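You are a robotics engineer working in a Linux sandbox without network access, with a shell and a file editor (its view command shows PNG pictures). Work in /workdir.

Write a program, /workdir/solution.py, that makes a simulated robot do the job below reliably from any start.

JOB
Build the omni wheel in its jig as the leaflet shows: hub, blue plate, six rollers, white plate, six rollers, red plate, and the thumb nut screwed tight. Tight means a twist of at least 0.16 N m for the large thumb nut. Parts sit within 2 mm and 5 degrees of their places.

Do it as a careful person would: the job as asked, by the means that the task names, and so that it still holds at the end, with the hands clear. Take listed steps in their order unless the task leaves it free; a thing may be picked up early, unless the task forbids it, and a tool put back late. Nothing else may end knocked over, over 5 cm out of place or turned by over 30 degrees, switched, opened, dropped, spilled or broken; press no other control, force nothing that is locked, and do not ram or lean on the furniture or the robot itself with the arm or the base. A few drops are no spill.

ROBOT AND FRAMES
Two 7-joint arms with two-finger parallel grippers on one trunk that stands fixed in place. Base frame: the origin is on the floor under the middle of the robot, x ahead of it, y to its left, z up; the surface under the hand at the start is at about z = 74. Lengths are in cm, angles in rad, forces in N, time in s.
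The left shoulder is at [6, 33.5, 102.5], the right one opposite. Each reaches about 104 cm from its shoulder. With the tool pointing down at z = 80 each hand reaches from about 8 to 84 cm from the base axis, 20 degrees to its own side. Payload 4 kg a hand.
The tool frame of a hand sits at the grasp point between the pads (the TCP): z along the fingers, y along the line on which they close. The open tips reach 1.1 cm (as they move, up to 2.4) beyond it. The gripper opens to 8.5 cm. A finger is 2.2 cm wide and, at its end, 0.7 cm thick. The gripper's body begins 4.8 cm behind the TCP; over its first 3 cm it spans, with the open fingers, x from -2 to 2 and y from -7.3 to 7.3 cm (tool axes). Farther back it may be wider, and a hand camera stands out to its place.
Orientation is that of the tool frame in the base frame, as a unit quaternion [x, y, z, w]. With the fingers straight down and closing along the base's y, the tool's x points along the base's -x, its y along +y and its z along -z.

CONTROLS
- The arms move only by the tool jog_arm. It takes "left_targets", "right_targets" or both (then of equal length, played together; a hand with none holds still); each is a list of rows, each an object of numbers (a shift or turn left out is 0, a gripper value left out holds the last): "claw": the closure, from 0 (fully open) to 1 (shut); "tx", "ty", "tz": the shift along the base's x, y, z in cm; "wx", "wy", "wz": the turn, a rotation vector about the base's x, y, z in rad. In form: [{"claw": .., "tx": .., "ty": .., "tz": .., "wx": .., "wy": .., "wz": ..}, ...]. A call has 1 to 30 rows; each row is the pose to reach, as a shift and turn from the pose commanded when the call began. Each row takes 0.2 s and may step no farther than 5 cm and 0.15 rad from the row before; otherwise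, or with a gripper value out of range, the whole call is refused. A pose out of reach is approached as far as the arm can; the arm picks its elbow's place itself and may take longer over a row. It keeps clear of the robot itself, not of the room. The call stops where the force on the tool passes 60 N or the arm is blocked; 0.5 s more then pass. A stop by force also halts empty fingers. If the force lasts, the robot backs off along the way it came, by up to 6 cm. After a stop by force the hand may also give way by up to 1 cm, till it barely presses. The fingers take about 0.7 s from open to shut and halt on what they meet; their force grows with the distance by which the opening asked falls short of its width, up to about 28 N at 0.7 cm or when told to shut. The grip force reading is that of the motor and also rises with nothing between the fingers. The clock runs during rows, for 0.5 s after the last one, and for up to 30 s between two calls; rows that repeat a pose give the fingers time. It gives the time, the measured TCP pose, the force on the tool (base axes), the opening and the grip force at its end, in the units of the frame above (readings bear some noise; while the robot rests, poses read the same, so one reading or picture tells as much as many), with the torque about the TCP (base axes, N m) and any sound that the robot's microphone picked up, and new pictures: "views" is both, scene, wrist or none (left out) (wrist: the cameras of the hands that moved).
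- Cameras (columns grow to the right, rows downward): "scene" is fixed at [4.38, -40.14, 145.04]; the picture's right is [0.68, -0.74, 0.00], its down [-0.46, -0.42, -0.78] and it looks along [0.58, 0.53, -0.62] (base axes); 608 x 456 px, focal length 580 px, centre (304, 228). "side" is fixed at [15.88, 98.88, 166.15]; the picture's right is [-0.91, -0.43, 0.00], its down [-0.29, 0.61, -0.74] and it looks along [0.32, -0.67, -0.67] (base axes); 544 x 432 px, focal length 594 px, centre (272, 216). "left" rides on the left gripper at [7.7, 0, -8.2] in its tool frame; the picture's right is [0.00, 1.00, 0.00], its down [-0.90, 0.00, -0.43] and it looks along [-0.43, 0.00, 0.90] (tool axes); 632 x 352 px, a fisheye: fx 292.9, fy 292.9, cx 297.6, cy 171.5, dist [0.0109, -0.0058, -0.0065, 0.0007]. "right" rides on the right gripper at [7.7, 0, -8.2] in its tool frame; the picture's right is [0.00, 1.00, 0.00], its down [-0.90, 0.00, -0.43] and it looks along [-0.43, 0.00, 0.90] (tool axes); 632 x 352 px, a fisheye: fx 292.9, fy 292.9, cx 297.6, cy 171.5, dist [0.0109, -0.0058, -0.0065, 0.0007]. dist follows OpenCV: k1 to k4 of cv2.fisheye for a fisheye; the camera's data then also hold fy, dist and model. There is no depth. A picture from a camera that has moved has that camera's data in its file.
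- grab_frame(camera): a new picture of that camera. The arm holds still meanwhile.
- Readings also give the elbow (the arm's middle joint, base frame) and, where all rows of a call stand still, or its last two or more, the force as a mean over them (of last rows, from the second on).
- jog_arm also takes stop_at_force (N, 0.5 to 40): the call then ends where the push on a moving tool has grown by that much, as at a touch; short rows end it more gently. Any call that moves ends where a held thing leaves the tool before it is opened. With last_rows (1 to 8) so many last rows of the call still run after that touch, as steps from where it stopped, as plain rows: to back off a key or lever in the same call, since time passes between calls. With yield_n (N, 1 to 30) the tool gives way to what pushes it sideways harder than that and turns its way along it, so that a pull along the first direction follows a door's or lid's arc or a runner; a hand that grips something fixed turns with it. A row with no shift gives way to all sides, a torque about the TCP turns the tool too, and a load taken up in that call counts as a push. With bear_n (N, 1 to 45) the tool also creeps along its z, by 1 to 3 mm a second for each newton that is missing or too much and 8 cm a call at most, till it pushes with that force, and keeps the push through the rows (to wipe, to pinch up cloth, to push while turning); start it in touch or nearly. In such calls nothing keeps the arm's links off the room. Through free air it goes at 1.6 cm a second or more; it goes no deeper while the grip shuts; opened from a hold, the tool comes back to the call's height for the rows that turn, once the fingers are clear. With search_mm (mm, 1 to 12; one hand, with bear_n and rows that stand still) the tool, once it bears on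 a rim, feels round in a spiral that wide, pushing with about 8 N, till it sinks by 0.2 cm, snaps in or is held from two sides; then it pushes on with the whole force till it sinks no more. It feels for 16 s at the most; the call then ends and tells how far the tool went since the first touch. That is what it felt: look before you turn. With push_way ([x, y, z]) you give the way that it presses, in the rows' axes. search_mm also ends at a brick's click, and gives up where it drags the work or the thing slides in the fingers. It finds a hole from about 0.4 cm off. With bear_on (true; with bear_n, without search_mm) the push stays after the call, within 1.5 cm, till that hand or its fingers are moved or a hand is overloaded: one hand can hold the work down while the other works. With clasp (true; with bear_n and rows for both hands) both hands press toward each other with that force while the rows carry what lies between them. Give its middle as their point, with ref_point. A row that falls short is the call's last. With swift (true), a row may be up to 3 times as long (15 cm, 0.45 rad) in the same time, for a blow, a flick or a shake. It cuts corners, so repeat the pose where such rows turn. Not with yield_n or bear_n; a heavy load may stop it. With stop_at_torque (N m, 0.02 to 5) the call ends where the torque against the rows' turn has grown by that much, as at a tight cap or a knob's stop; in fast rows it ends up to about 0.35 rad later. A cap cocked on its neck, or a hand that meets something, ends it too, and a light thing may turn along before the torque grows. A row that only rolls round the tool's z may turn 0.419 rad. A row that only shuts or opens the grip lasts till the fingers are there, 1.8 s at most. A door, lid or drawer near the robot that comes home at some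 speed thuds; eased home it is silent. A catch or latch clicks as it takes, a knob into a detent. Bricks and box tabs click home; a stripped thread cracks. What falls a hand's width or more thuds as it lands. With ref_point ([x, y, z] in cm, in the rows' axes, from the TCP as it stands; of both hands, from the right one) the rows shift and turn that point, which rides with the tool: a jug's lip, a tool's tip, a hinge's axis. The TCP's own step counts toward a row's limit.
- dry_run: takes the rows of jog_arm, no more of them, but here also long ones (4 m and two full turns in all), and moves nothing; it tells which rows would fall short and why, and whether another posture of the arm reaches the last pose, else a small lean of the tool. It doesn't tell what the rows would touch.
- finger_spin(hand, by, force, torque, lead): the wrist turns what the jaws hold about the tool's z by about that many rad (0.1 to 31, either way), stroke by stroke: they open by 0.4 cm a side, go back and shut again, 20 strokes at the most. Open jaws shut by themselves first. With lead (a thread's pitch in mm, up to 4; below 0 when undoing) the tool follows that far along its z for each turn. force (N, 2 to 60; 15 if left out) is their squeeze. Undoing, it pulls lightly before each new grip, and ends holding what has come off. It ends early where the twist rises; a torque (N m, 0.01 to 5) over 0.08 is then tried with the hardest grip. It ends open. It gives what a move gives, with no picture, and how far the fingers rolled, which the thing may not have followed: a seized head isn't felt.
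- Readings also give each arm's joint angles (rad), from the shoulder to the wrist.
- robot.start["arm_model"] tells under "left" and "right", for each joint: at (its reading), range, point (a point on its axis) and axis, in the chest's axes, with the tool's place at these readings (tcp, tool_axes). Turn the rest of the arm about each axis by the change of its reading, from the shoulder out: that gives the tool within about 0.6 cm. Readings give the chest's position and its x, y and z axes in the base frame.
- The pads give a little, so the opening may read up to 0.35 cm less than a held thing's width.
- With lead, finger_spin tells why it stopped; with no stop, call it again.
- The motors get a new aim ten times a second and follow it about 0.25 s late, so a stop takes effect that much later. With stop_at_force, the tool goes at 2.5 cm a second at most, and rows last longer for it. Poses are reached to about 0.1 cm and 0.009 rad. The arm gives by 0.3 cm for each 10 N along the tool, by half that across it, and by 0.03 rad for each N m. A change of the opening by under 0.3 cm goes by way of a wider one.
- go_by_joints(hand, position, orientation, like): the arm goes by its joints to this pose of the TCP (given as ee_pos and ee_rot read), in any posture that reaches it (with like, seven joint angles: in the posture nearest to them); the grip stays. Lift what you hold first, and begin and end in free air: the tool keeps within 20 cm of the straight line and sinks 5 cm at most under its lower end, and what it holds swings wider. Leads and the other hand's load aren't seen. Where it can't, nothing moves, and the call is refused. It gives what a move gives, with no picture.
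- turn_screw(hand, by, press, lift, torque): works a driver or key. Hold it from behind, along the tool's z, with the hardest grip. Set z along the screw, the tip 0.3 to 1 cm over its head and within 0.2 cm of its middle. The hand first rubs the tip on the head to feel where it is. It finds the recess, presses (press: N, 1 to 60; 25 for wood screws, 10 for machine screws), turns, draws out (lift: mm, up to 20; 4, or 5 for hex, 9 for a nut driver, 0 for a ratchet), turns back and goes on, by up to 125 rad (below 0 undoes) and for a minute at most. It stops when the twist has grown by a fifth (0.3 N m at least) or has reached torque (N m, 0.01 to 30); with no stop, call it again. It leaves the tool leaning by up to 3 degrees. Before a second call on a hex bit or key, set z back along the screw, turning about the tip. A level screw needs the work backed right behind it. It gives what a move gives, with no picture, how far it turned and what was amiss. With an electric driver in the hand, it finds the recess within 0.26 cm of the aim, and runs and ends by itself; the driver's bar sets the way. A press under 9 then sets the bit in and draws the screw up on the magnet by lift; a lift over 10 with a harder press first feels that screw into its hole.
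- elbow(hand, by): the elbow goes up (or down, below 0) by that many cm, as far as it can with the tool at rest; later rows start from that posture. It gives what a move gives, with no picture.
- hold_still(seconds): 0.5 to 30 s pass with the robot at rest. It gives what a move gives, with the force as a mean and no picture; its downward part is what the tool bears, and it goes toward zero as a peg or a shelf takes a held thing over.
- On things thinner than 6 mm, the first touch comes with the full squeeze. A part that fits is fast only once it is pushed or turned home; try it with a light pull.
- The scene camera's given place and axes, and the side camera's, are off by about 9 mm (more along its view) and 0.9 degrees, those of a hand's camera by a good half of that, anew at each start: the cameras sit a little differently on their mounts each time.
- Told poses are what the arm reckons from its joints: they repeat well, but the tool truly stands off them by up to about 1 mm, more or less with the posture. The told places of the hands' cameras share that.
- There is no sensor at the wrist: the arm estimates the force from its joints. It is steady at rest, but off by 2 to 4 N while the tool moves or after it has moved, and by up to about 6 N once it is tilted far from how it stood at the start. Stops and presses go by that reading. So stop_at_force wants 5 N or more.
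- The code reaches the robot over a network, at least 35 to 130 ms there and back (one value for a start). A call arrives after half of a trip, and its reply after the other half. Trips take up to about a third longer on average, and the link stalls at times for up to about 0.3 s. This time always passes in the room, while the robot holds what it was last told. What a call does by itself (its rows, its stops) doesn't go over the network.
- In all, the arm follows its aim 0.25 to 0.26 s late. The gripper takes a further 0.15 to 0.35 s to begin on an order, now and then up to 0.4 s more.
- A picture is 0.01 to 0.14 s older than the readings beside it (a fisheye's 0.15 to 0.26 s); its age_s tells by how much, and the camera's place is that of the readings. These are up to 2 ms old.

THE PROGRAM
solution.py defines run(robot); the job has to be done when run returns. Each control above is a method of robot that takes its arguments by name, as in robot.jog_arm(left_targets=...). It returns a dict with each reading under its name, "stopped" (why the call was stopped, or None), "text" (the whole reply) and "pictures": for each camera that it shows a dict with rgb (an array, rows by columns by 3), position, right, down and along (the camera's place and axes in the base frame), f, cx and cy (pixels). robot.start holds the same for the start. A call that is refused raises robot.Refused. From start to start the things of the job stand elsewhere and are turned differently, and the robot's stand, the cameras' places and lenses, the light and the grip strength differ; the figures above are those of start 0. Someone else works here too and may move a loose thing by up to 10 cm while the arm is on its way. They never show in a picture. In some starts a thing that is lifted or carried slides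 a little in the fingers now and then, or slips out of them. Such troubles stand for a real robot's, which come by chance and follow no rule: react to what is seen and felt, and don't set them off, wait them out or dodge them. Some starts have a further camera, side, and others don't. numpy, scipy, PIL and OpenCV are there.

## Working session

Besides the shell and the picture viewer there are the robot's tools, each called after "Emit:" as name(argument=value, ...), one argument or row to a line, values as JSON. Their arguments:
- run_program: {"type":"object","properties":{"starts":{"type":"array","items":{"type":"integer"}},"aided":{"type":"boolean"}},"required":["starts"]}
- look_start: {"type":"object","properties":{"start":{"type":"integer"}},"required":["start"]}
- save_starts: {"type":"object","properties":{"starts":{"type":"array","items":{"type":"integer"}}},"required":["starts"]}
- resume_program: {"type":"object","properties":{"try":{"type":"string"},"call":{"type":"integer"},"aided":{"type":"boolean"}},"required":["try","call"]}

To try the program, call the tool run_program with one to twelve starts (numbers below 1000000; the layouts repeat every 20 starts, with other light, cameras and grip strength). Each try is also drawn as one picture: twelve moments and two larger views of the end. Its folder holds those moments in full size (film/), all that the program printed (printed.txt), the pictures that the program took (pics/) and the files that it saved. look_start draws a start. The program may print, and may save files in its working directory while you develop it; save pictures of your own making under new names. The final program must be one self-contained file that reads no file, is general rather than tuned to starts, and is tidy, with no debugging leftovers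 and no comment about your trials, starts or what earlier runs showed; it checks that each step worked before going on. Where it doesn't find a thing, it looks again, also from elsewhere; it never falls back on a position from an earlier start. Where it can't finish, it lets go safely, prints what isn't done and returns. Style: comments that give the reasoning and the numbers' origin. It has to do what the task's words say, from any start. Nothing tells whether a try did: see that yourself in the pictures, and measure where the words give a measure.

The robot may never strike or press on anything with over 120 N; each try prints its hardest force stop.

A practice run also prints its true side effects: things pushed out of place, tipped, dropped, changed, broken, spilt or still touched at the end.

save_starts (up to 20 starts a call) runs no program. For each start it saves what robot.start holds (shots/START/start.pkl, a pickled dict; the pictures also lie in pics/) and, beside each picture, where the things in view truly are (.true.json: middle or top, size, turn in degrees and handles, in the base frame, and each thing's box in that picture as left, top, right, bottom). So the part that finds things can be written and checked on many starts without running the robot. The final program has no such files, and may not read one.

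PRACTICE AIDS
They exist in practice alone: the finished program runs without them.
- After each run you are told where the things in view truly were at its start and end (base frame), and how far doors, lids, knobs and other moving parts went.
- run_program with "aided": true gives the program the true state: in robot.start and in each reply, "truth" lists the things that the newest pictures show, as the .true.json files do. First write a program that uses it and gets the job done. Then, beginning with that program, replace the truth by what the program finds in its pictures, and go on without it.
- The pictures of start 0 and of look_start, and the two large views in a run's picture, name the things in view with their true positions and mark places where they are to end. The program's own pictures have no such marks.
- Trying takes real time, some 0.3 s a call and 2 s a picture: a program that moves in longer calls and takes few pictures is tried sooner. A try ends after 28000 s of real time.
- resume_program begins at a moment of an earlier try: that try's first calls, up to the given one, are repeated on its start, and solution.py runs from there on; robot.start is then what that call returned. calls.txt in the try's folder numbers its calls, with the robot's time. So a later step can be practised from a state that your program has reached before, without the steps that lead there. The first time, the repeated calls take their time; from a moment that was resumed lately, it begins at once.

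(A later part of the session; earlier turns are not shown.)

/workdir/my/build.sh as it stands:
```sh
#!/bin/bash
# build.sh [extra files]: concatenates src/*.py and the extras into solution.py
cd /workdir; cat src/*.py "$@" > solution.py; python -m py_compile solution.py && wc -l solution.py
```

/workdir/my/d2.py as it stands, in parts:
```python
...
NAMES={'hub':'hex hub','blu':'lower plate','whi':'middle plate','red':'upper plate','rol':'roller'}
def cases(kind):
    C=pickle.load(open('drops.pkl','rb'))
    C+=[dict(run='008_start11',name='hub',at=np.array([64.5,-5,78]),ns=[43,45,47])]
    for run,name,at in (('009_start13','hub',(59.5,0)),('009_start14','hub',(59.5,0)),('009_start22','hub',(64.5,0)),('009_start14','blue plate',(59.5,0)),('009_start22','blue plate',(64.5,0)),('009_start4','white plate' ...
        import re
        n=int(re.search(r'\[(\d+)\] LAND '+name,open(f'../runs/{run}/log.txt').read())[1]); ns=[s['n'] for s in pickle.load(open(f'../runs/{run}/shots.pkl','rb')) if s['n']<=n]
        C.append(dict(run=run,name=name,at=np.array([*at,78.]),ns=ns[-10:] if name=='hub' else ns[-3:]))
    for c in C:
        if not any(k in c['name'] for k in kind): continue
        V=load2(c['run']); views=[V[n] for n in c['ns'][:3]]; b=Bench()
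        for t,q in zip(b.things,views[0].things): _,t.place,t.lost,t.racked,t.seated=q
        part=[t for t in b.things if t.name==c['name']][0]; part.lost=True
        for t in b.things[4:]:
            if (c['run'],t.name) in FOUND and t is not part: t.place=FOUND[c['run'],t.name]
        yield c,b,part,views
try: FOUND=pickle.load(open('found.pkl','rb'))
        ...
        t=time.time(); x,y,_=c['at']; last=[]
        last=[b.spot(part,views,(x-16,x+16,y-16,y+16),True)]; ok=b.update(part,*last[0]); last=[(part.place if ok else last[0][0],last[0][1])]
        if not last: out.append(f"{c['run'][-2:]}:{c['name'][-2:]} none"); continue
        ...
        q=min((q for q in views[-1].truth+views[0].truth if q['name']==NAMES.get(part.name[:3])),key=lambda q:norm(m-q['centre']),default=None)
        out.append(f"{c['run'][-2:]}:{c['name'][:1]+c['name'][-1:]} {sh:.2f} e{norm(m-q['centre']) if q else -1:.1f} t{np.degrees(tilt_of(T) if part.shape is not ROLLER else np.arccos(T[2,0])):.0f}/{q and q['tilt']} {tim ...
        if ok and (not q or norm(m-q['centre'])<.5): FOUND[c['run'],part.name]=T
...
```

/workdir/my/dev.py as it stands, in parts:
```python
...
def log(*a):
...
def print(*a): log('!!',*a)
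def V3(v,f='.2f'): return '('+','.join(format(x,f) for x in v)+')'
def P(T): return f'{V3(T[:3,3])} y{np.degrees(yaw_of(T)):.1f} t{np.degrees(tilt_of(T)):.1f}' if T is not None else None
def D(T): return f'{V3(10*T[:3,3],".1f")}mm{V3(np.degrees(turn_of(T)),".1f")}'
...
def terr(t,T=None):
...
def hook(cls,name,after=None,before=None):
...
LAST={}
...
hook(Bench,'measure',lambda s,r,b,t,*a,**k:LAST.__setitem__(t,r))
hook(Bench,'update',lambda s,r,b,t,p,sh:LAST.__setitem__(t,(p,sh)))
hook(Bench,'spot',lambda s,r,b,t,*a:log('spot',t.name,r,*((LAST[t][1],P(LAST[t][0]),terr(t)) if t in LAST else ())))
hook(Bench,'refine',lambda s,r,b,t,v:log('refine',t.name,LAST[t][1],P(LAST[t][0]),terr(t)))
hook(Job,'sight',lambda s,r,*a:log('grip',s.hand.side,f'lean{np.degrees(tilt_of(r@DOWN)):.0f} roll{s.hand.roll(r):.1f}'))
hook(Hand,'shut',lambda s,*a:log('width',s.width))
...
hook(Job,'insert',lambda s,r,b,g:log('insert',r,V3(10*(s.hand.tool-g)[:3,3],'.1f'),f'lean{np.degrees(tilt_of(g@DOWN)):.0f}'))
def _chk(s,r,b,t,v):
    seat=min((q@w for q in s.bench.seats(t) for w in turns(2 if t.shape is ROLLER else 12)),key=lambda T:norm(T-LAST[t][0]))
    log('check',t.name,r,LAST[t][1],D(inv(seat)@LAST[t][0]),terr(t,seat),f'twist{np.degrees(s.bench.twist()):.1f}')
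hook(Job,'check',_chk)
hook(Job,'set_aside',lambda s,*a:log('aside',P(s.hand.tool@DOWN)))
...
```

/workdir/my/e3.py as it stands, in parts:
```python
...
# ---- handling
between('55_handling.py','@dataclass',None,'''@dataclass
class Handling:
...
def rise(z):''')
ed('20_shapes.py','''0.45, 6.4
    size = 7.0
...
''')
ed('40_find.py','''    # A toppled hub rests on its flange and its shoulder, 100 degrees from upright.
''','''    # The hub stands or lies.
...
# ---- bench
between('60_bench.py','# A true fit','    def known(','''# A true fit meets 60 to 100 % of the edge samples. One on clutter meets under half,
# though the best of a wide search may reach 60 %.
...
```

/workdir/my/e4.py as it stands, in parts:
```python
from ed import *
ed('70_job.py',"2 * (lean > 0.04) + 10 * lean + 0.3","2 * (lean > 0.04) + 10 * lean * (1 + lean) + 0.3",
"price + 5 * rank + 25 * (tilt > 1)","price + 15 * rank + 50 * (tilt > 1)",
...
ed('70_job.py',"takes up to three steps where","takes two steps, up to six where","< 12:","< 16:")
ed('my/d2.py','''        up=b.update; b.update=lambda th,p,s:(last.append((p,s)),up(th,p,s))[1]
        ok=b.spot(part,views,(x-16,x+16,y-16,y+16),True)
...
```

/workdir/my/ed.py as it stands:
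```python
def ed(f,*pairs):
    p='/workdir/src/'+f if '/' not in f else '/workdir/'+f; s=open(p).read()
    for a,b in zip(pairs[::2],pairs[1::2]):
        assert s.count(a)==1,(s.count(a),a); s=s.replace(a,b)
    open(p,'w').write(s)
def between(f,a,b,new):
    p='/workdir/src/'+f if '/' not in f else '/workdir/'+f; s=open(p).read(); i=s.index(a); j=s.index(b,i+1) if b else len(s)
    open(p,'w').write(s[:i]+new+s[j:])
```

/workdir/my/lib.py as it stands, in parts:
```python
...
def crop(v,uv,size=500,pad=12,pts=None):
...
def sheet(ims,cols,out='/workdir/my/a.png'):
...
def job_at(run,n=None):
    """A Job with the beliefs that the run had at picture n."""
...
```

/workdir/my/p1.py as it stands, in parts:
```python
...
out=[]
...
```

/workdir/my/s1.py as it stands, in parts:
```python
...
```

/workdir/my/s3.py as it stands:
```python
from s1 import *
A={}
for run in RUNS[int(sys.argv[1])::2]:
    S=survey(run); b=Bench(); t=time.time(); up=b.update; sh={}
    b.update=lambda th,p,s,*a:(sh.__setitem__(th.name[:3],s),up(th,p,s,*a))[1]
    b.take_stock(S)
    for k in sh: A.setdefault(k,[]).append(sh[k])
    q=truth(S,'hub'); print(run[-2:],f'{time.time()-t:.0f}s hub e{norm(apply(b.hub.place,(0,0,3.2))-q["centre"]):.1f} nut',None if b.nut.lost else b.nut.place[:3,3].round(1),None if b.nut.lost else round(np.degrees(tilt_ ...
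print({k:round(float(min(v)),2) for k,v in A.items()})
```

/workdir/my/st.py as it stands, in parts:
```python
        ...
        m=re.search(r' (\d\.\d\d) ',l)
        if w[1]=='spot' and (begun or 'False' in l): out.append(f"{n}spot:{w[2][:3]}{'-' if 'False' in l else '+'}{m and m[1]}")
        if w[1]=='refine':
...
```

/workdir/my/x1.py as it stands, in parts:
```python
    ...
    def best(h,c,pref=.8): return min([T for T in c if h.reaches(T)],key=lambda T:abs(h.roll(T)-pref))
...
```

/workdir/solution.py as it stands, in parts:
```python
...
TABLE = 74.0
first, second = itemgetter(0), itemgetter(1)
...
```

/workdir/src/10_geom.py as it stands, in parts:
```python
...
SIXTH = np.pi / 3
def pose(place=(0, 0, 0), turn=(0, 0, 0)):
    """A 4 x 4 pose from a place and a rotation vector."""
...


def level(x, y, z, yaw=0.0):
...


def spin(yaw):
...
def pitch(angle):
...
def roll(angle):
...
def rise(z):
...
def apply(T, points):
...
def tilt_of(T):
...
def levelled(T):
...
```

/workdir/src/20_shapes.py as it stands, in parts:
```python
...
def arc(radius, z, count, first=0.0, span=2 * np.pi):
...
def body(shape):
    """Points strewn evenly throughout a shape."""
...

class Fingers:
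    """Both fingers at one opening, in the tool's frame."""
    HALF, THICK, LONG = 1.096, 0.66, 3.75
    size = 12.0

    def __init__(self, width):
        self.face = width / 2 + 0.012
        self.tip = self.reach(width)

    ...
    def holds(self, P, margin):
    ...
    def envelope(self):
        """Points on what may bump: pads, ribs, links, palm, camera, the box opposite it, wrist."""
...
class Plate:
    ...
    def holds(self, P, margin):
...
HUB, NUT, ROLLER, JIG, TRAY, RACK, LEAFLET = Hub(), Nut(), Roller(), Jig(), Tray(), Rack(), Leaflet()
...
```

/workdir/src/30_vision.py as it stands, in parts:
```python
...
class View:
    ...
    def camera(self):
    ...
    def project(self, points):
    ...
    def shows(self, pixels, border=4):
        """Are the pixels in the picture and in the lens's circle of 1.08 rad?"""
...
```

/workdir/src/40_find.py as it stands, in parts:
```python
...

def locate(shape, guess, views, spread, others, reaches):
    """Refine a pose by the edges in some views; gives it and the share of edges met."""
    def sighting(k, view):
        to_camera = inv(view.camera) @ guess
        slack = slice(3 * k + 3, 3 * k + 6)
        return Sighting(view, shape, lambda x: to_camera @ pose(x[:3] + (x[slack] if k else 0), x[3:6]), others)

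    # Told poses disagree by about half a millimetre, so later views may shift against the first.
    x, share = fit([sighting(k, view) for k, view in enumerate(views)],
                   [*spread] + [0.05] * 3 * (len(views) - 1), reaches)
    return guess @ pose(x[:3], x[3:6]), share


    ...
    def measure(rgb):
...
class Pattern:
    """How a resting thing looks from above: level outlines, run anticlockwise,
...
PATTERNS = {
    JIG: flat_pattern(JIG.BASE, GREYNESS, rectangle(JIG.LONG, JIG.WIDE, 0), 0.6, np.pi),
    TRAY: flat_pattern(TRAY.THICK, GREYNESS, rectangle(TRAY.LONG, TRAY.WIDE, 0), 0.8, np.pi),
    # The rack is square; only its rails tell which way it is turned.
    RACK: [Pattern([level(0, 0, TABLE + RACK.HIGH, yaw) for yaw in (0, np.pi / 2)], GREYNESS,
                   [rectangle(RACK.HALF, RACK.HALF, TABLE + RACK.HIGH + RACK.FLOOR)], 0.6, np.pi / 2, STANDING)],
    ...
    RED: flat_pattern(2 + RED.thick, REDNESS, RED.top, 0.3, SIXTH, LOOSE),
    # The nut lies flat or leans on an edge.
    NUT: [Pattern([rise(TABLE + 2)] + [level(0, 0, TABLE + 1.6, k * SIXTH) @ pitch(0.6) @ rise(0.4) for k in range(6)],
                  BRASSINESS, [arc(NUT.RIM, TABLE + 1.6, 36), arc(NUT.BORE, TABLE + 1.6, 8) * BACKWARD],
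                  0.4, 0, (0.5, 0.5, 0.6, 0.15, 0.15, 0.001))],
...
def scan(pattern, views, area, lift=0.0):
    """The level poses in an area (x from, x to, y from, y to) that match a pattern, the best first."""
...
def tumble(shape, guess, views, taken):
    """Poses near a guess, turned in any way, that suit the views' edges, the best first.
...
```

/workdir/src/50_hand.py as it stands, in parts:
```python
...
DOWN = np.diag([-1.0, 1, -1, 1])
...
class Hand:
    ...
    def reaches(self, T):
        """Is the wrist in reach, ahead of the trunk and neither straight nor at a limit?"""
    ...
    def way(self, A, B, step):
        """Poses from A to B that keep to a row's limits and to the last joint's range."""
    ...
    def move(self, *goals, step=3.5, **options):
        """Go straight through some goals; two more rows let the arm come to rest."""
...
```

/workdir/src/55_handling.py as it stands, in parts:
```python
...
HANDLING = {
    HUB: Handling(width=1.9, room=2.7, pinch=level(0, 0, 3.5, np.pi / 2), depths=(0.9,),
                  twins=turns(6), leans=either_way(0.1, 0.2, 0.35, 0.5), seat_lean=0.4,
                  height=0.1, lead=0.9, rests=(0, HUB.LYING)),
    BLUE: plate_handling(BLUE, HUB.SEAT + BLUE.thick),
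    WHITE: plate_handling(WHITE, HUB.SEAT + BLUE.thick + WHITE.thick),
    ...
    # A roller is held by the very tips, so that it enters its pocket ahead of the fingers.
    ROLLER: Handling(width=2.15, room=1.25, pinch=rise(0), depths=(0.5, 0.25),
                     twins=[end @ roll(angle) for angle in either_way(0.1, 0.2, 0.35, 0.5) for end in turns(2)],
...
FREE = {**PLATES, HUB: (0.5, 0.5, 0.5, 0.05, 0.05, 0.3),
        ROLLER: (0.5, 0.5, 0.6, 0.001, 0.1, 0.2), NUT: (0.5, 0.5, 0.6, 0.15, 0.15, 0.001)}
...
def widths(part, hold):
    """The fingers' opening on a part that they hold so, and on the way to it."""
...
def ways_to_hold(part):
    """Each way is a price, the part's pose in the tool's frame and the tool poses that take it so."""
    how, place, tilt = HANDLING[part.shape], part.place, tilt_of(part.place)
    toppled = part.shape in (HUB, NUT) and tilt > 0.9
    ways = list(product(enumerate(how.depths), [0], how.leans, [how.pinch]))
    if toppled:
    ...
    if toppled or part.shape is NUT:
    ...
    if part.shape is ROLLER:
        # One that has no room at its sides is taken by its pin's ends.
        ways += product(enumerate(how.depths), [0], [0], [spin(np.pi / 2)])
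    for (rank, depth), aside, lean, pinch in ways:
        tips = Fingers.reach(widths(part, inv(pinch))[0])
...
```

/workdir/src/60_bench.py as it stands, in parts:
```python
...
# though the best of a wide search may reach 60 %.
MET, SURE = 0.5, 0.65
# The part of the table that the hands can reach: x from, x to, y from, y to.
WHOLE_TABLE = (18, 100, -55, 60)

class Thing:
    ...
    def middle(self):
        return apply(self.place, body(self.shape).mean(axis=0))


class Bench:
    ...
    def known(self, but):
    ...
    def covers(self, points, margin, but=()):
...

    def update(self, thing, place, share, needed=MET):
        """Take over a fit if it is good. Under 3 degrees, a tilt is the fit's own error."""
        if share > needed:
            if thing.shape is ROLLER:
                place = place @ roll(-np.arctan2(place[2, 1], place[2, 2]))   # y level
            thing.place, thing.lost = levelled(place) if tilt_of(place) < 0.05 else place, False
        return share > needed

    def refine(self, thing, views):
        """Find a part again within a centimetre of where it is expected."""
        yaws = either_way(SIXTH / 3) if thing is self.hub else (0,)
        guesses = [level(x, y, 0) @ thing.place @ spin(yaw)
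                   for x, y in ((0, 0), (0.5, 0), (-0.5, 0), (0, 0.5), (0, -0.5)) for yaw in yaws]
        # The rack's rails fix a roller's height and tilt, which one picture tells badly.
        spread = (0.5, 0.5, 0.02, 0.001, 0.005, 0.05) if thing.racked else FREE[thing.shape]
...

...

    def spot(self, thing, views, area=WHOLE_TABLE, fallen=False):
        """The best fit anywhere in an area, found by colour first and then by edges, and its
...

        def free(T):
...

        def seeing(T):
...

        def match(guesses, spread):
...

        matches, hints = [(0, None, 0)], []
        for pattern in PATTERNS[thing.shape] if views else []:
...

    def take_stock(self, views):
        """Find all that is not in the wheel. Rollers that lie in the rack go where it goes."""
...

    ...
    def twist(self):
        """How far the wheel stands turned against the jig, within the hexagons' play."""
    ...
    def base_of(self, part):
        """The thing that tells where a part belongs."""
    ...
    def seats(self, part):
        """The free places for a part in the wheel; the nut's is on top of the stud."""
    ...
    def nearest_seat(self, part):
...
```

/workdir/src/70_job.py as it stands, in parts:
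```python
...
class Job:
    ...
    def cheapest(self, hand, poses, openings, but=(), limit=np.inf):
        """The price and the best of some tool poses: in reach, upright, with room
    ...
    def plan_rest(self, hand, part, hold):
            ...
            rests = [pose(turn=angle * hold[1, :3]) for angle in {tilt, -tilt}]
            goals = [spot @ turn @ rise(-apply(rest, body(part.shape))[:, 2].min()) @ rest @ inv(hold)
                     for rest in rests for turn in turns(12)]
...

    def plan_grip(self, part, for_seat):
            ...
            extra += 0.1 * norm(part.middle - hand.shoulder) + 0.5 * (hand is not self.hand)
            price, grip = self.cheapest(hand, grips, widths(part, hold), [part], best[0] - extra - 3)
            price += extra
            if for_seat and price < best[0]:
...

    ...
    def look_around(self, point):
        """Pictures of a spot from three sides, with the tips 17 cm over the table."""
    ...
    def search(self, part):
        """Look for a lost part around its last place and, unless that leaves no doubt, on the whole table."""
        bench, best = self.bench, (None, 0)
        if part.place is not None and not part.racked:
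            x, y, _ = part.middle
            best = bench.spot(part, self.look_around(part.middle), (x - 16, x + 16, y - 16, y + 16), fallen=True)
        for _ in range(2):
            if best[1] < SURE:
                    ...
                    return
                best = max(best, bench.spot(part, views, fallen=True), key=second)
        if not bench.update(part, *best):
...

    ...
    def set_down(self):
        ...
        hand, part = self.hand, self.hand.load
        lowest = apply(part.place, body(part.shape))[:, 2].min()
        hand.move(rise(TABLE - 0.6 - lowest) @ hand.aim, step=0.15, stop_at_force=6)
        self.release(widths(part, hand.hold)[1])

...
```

```bash
cd /workdir/my; cat > p2.py <<'EOF'
from d2 import *
ims=[]
for c,b,part,views in cases(['hub','nut','plate','roller']):
    key=f"{c['run'][-2:]}:{c['name'][:1]+c['name'][-1:]}"
    if key not in sys.argv[1:]: continue
    j=job_at(c['run']); j.bench=b; part.place=FOUND[c['run'],part.name]; part.lost=part.racked=False
    C=Counter()
    for e,hold,G in ways_to_hold(part):
        env=np.vstack([Fingers(w).envelope() for w in widths(part,hold)])
        for g in G:
            if not any(h.reaches(g) for h in j.hands): continue
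            p=apply(g,env); C[tuple(['table']*int(p[:,2].min()<74.1)+[t.name for t in b.known([part]) if t.shape.holds(apply(inv(t.place),p),0).any()])]+=1
    print(key,P(part.place),C.most_common(3), D(inv(b.nearest_seat(part))@part.place) if b.base_of(part) else '')
    uv=views[1].project(part.middle+arc(part.shape.size+2.5,0,12)[:,:3]); im=crop(views[1],uv,200,0,uv[:0]); cv2.putText(im,key,(3,14),0,.5,(255,255,0),1); ims.append(im)
sheet(ims,len(ims))
EOF
python p2.py 24:r7 24:r9 36:be 39:tt 14:hb 14:be 17:r1
```

```text
24:r7 [58.68  2.61 76.71] y118.3 t12.4 [(('blue plate', 'red plate'), 136), (('jig', 'blue plate', 'red plate'), 38), (('jig', 'hub', 'blue plate', 'red plate'), 36)] [1.05 1.   2.8 ]mm [ 0.2 12.4 -1.9]
24:r9 [50.91 -9.72 74.76] y39.0 t3.5 [(('table', 'roller 2', 'roller 3'), 142), (('table', 'jig', 'roller 2', 'roller 3'), 62), (('roller 2', 'roller 3'), 26)] [-35.04 -45.1  -16.66]mm [ 1.2 -3.3 38.7]
36:be [56.96 24.25 77.19] y25.2 t10.7 [(('white plate',), 76)] [ 75.   180.57   5.04]mm [ -1.  -10.6  -4.7]
39:tt [63.42  5.36 75.49] y0.2 t36.7 [(('table', 'blue plate', 'red plate'), 117), (('table', 'jig', 'blue plate', 'red plate'), 106), (('blue plate', 'red plate'), 66)] 
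14:hb [59.63 -0.12 75.06] y148.6 t17.0 [(('blue plate', 'white plate'), 36), (('white plate',), 18)] [-2.22  0.23  5.15]mm [ 7.9 15.1 -2.5]
14:be [60.16  6.44 76.19] y29.4 t11.7 [(('white plate',), 64), (('hub', 'white plate'), 14), (('jig', 'hub', 'white plate'), 4)] [38.27 52.09 -6.54]mm [-8.9  7.6 -0.1]
17:r1 [59.5  -4.35 76.38] y-115.5 t56.0 [(('blue plate',), 127), (('jig', 'blue plate'), 33), (('table', 'jig', 'blue plate'), 22)] [-0.51 -8.71 -1.25]mm [-31.5  49.8  59.1]
```

View /workdir/my/a.png

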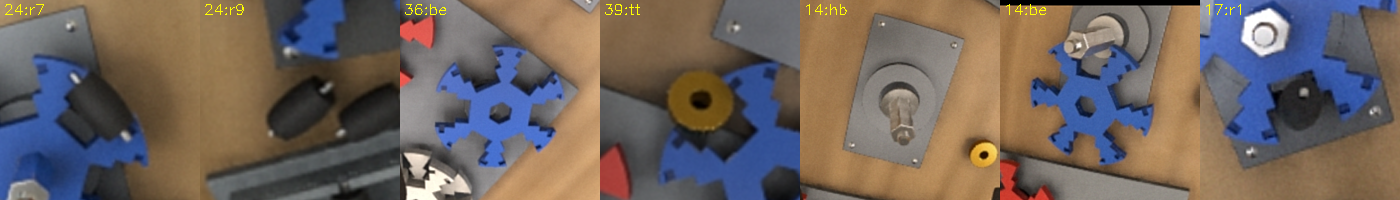

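```bash
cd /workdir/my; cat > e5.py <<'EOF'
from ed import *
ed('55_handling.py',"depths=(0.5, 0.25),","depths=(0.5, 0.25, 0.0, -0.2),",
'''        # One that has no room at its sides is taken by its pin's ends.
        ways += product(enumerate(how.depths), [0], [0], [spin(np.pi / 2)])
''','''        # One that has no room at its middle is taken near an end, or by its pin's ends.
        ways += product(enumerate(how.depths[:3], 3), [0], how.leans, [level(x, 0, 0) for x in (0.9, -0.9)])
        ways += product(enumerate(how.depths[:2]), [0], [0], [spin(np.pi / 2)])
''')
ed('70_job.py','''            price, grip = self.cheapest(hand, grips, widths(part, hold), [part], best[0] - extra - 3)
''','''            limit = best[0] - extra - 3   # putting it down costs at least 3
            price, grip = self.cheapest(hand, grips if limit > 0 else [], widths(part, hold), [part], limit)
''')
ed('40_find.py','''    # The nut lies flat or leans on an edge.
    NUT: [Pattern([rise(TABLE + 2)] + [level(0, 0, TABLE + 1.6, k * SIXTH) @ pitch(0.6) @ rise(0.4) for k in range(6)],
''','''    # The nut lies flat or leans on an edge. Upside down is tried first, since that adds only the collar's edge.
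    NUT: [Pattern([rise(TABLE + 0.7) @ pitch(np.pi), rise(TABLE + 2)]
                  + [level(0, 0, TABLE + 1.6, k * SIXTH) @ pitch(0.6) @ rise(0.4) for k in range(6)],
''')
between('60_bench.py','        matches, hints =','    def take_stock','''        matches, hints = [(0, None, 0)], [] if thing.place is None else [(-1, thing.place)]
        for pattern in PATTERNS[thing.shape]:
            peaks = [peak for lift in lifts for peak in scan(pattern, views, area, lift)]
            peaks = ((score, T) for score, T in sorted(peaks, key=first, reverse=True) if free(T @ pattern.rests[0]))
            for rank, (score, T) in enumerate(islice(peaks, 24 if fallen else 4)):
                place, share = match([T @ rest for rest in pattern.rests], pattern.spread)
                matches.append((share if fallen else share + score, place, share))
                hints.append((rank, T @ pattern.rests[0]))
        tried = []
        for _, hint in sorted(hints, key=first) if fallen else []:
            spot = apply(hint, middle)
            if max(matches, key=first)[2] < SURE and all(norm(spot - other) > 2 for other in tried):
                place, share = match(tumble(thing.shape, hint, seeing(hint), self.taken)[:8], FREE[thing.shape])
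                matches.append((share, place, share))
                tried.append(spot)
        return max(matches, key=first)[1:]

''')
ed('my/d2.py',"if (c['run'],t.name) in FOUND and t is not part:","if (c['run'],t.name) in FOUND and any(d['run']==c['run'] and d['name']==t.name and d['ns'][0]<c['ns'][0] for d in C):",
"part.lost=True\n","part.lost=True\n        if c['run'][:3]=='009': part.place=pose(c['at']+(0,0,2)-part.middle)@part.place\n")
EOF
python e5.py; rm found.pkl; f() { tr ';' '\n' | grep -vE "(:[rbw]. (0\.[7-9].|1\.00) e(0\.[0-4]|-1))" | tr '\n' ';'; echo; }; python d2.py hub nut plate | f;  python d2.py roller | f; python p1.py hub nut plate roller | tr ';' '\n' | grep -vE " t0 .[0-9] (seat|rest)|[brw]e .* seat" | tr '\n' ';'
```

```text
 23:tt 0.90 e-1.0 t10/None 1s; 24:tt 0.92 e-1.0 t0/None 2s; 26:hb 0.82 e0.1 t0/0 10s; 26:tt 0.93 e-1.0 t0/None 2s; 33:tt 0.92 e-1.0 t179/None 2s; 34:hb 0.80 e0.1 t0/0 8s; 34:tt 0.91 e-1.0 t0/None 2s; 36:hb 0.65 e0.2 t103/104 32s; 36:tt 0.94 e-1.0 t0/None 2s; 37:hb 0.74 e0.3 t14/13 9s; 37:tt 0.79 e-1.0 t67/None 4s; 39:hb 0.71 e0.2 t119/120 22s; 39:tt 0.90 e-1.0 t37/None 2s; 11:hb 0.72 e0.1 t124/125 28s; 13:hb 0.68 e0.1 t12/13 8s; 14:hb 0.78 e0.1 t17/17 10s; 22:hb 0.44 e16.1 t48/121 40s;
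 33:r3 0.72 e2.4 t98/90 1s;
 23:tt t10 l1 rest11/t0 1s; 24:r1 t0 l11 seat 0s; 24:r2 t5 r5 seat 1s; 24:r6 t8 r8E rest0/t0 1s; 24:r7 t12 r17 seat 2s; 24:r8 t0 INSEAT; 24:r9 t3 r7E rest0/t0 1s; 24:r0 t9 l10 seat 1s; 33:r4 t15 r16 seat 1s; 33:r9 t10 r10 seat 0s; 33:tt t179 NONE 1s; 36:hb t103 r0 rest3/t100 1s; 37:hb t14 r14 seat 0s; 37:tt t67 l37 rest4/t34 1s; 39:hb t119 r0 rest19/t100 1s; 39:tt t37 NONE 0s; 11:hb t124 r0 rest24/t100 1s; 13:hb t12 r12 seat 0s; 14:hb t17 r17 seat 0s; 17:r1 t56 r16 rest40/t0 1s; 17:r2 t18 l18 seat 1s; 17:r5 t0 r0E rest0/t0 1s; t6:r3 t0 INSEAT;
```

```bash
cd /workdir/my; grep -n "tried" ../src/60_bench.py; python p2.py 33:tt; python - <<'EOF'
from d2 import *
for c,b,part,views in cases(['hub','roller 3']):
    key=c['run'][-2:]+c['name'][:1]
    if key not in('22h','33r'): continue
    qs=[q for q in views[0].truth if q['name']==NAMES[part.name[:3]]]
    q=max(qs,key=lambda q:min([norm(o.middle-q['centre']) for o in b.known([part]) if o.shape is part.shape]+[99]))
    print(key,q['centre'],q['tilt'],'last',part.middle.round(1),'rack',P(b.rack.place)); x,y,_=c['at']; m=body(part.shape).mean(0)
    for p in PATTERNS[part.shape]:
        pk=sorted([k for l in (0,1.5,3,4.5) for k in scan(p,views,(x-16,x+16,y-16,y+16),l)],key=first,reverse=True)
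        pk=[(s,apply(T@p.rests[0],m)) for s,T in pk]; pk=[(s,a) for s,a in pk if not b.covers(a[None],0,[part])]
        print(len(pk),[(i,round(float(s),2),(a-q['centre']).round(1)) for i,(s,a) in enumerate(pk) if norm(a-q['centre'])<3.5][:4])
EOF
```

```text
122:        tried = []
125:            if max(matches, key=first)[2] < SURE and all(norm(spot - other) > 2 for other in tried):
128:                tried.append(spot)
33:tt [71.93  2.83 73.77] y-180.0 t178.8 [(('table',), 786), ((), 67), (('table', 'blue plate'), 43)] [-86.92  93.34 -51.73]mm [-155.    89.2    0.1]
33r [55.1, -24.9, 76.2] 90 last [ 55.1 -25.1  78.8] rack [ 59.19 -20.26  75.6 ] y69.8 t0.0
106 [(10, 0.38, array([ 1. , -0.4,  0.9])), (16, 0.34, array([ 0.8, -0.4, -0.6])), (34, 0.24, array([ 0.4, -0.6,  2.4]))]
22h [62.9, 5.3, 76.3] 121 last [64.5  0.  80. ] rack [ 58.13 -20.08  76.29] y54.8 t0.0
157 [(43, 0.14, array([-1.2,  0.5,  0.4])), (45, 0.13, array([0.8, 0.5, 1.9])), (46, 0.13, array([-1.2,  0.3,  1.9])), (67, 0.11, array([0.6, 0.7, 0.4]))]
233 [(39, 0.26, array([ 0.1, -0.2,  1. ])), (42, 0.23, array([0. , 0.3, 2.5])), (44, 0.23, array([ 0.3, -1. ,  2.5])), (58, 0.19, array([ 2.6,  1.1, -0.5]))]
```

```bash
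cd /workdir/my; cat > e6.py <<'EOF'
from ed import *
between('60_bench.py','    def spot(','    def take_stock','''    def free(self, thing, place):
        """Has a thing room there? The hub doesn't count, since plates and nut go around it."""
        return not self.covers(middle_of(thing.shape, place)[None], 0, [thing, self.hub])

    def hints(self, thing, views, area, lifts, count):
        """Places in an area, at some heights over the usual one, whose colours suggest a thing: each
        is a score, the poses that it may rest in and their spread. Each pattern's best come first."""
        hints = []
        for pattern in PATTERNS[thing.shape]:
            peaks = sorted((peak for lift in lifts for peak in scan(pattern, views, area, lift)), key=first)[::-1]
            peaks = ((score, T) for score, T in peaks if self.free(thing, T @ pattern.rests[0]))
            hints += [(rank, score, [T @ rest for rest in pattern.rests], pattern.spread)
                      for rank, (score, T) in enumerate(islice(peaks, count))]
        return [hint[1:] for hint in sorted(hints, key=first)]

    def match(self, thing, views, guesses, spread):
        place, share = self.measure(thing, best_views(views, middle_of(thing.shape, guesses[0])), guesses, spread)
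        return place, share * self.free(thing, place)

    def spot(self, thing, views):
        """The likeliest pose on the table of a thing that rests as usual, and its share of edges met."""
        matches = [(score, self.match(thing, views, guesses, spread))
                   for score, guesses, spread in self.hints(thing, views, WHOLE_TABLE, [0], 4)]
        return max(matches, key=lambda match: match[0] + match[1][1], default=(0, NOTHING))[1]

    def spot_fallen(self, part, views, area):
        """The same for a part that may lie on other things, up to the hub's top, and turned in any way."""
        lifts = (-2, 0, 2, 4) if part in self.plates else (0, 1.5, 3, 4.5)
        last = [] if part.place is None else [[part.place]]
        best, tried = NOTHING, []
        for guesses in last + [hint[1] for hint in self.hints(part, views, area, lifts, 60)]:
            middle = middle_of(part.shape, guesses[0])
            if best[1] < 0.8 and all(norm(middle - other) > 2 for other in tried):
                tried.append(middle)
                tumbled = tumble(part.shape, guesses[0], best_views(views, middle), self.taken)
                best = max(best, self.match(part, views, [*guesses, *tumbled[:8]], FREE[part.shape]), key=second)
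        return best

''')
ed('60_bench.py',"return apply(self.place, body(self.shape).mean(axis=0))","return middle_of(self.shape, self.place)",
"MET, SURE = 0.5, 0.65\n","MET, SURE = 0.5, 0.65\nNOTHING = None, 0\n")
between('60_bench.py','    def update(','    def refine(','''    def update(self, thing, place, share, needed=MET):
        """Take over a fit if it is good. A tilt under 3 degrees is the fit's own error, as is a part sunk in the table."""
        if share <= needed:
            return False
        if thing.shape is ROLLER:
            place = place @ roll(-np.arctan2(place[2, 1], place[2, 2]))   # its y is kept level
        if tilt_of(place) < 0.05:
            place = levelled(place)
        if thing.shape in HANDLING:
            place = rise(max(0, TABLE - 0.05 - lowest(thing.shape, place))) @ place
        thing.place, thing.lost = place, False
        return True

''')
ed('20_shapes.py','''class Fingers:''','''def middle_of(shape, place):
    return apply(place, body(shape).mean(axis=0))


def lowest(shape, place):
    return apply(place, body(shape))[:, 2].min()


class Fingers:''')
ed('40_find.py','''def locate(''','''def best_views(views, point):
    """The three nearest of the views that show a point."""
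    showing = [view for view in views if view.shows(view.project(point), 15)]
    return sorted(showing or views, key=lambda view: norm(view.camera[:3, 3] - point))[:3]


def locate(''')
ed('70_job.py',"self.bench, (None, 0)","self.bench, NOTHING",
'''            x, y, _ = part.middle
            best = bench.spot(part, self.look_around(part.middle), (x - 16, x + 16, y - 16, y + 16), fallen=True)
''','''            views = self.look_around(part.middle)
            if views:
                best = bench.spot_fallen(part, views, part.middle[[0, 0, 1, 1]] + (-16, 16, -16, 16))
''',"bench.spot(part, views, fallen=True)","bench.spot_fallen(part, views, WHOLE_TABLE)",
"rise(-apply(rest, body(part.shape))[:, 2].min())","rise(-lowest(part.shape, rest))",
'''        lowest = apply(part.place, body(part.shape))[:, 2].min()
        hand.move(rise(TABLE - 0.6 - lowest) @''','''        hand.move(rise(TABLE - 0.6 - lowest(part.shape, part.place)) @''')
ed('my/d2.py',"b.spot(part,views,(x-16,x+16,y-16,y+16),True)","b.spot_fallen(part,views,(x-16,x+16,y-16,y+16))",
"        yield c,b","""        if c['run']=='010_start33':
            dz=TABLE+RACK.HIGH-b.rack.place[2,3]; b.rack.place=rise(dz)@b.rack.place
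        yield c,b""")
EOF
python e6.py; f() { tr ';' '\n' | grep -vE "(:[rbw]. (0\.[7-9].|1\.00) e(0\.[0-4]|-1))" | tr '\n' ';'; echo; }; export OMP_NUM_THREADS=1; (python d2.py hub | f > o0) & python d2.py nut plate roller | f; cp found.pkl found2.pkl; wait; cat o0; cp found2.pkl found.pkl; python p1.py nut
```

```text
 23:tt 0.90 e-1.0 t10/None 1s; 24:tt 0.93 e-1.0 t0/None 1s; 26:tt 0.93 e-1.0 t0/None 1s; 33:tt 0.92 e-1.0 t179/None 2s; 34:tt 0.91 e-1.0 t0/None 1s; 36:tt 0.94 e-1.0 t0/None 1s; 37:tt 0.80 e-1.0 t67/None 6s; 39:tt 0.90 e-1.0 t37/None 2s;
26:hb 0.81 e0.0 t0/0 2s; 34:hb 0.80 e0.1 t0/0 3s; 36:hb 0.64 e0.2 t103/104 74s; 37:hb 0.74 e0.3 t14/13 79s; 39:hb 0.71 e0.2 t119/120 81s; 11:hb 0.72 e0.1 t124/125 78s; 13:hb 0.72 e0.1 t12/13 84s; 14:hb 0.79 e0.1 t17/17 72s; 22:hb 0.63 e0.1 t121/121 91s;
23:tt t10 l1 rest11/t0 1s; 24:tt t0 l0 seat 0s; 26:tt t0 l0 rest0/t0 0s; 33:tt t179 r48 rest41/t90 1s; 34:tt t0 r0 rest0/t0 0s; 36:tt t0 r6 rest6/t0 1s; 37:tt t67 l29 rest18/t34 1s; 39:tt t37 NONE 0s
```

```bash
cd /workdir/my; cat > e7.py <<'EOF'
from ed import *
ed('my/dev.py',"hook(Bench,'update',lambda s,r,b,t,p,sh:","hook(Bench,'update',lambda s,r,b,t,p,sh,*a:",
"hook(Bench,'spot',lambda s,r,b,t,*a:log('spot',t.name,r,*((LAST[t][1],P(LAST[t][0]),terr(t)) if t in LAST else ())))",
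"for _n in ('spot','spot_fallen'): hook(Bench,_n,lambda s,r,b,t,*a,n=_n:log(n,t.name,r[1]>MET,float(r[1]),P(r[0]),terr(t,r[0])))",
"lean{np.degrees(tilt_of(r@DOWN)):.0f} roll{s.hand.roll(r):.1f}","lean{np.degrees(tilt_of(r[0]@DOWN)):.0f} roll{s.hand.roll(r[0]):.1f} hold{V3(r[1][:3,3])}",
"def _chk(s,r,b,t,v):","def _chk(s,r,b,t):","s.bench.seats(t)","s.seats(t)","s.bench.twist()","s.twist()","hook(Job,'check',_chk)","hook(Bench,'in_seat',_chk)")
ed('my/st.py',"w[1]=='spot' and (begun or 'False' in l)","w[1]=='spot_fallen' or w[1]=='spot' and 'False' in l")
EOF
python e7.py; python mock.py 10 18 0; ./build.sh my/dev.py
```

```text
10 531s calls194 pics72 cpu17 hub:r29 aside70/t0 hub:r0 blue plate:r0
18 532s calls196 pics70 cpu14 thumb nut:l20 aside23/t0
0 531s calls195 pics70 cpu14 aside0/t0
1713 solution.py
```

```bash
cd /workdir/my; grep -m3 -E "grip|aside" ../runs/008_start10/log.txt
```

```text
[22] grip left lean36 roll3.9
[28] aside (36.59,-9.54,80.14) y-121.0 t64.8
[38] grip right lean0 roll1.2
```

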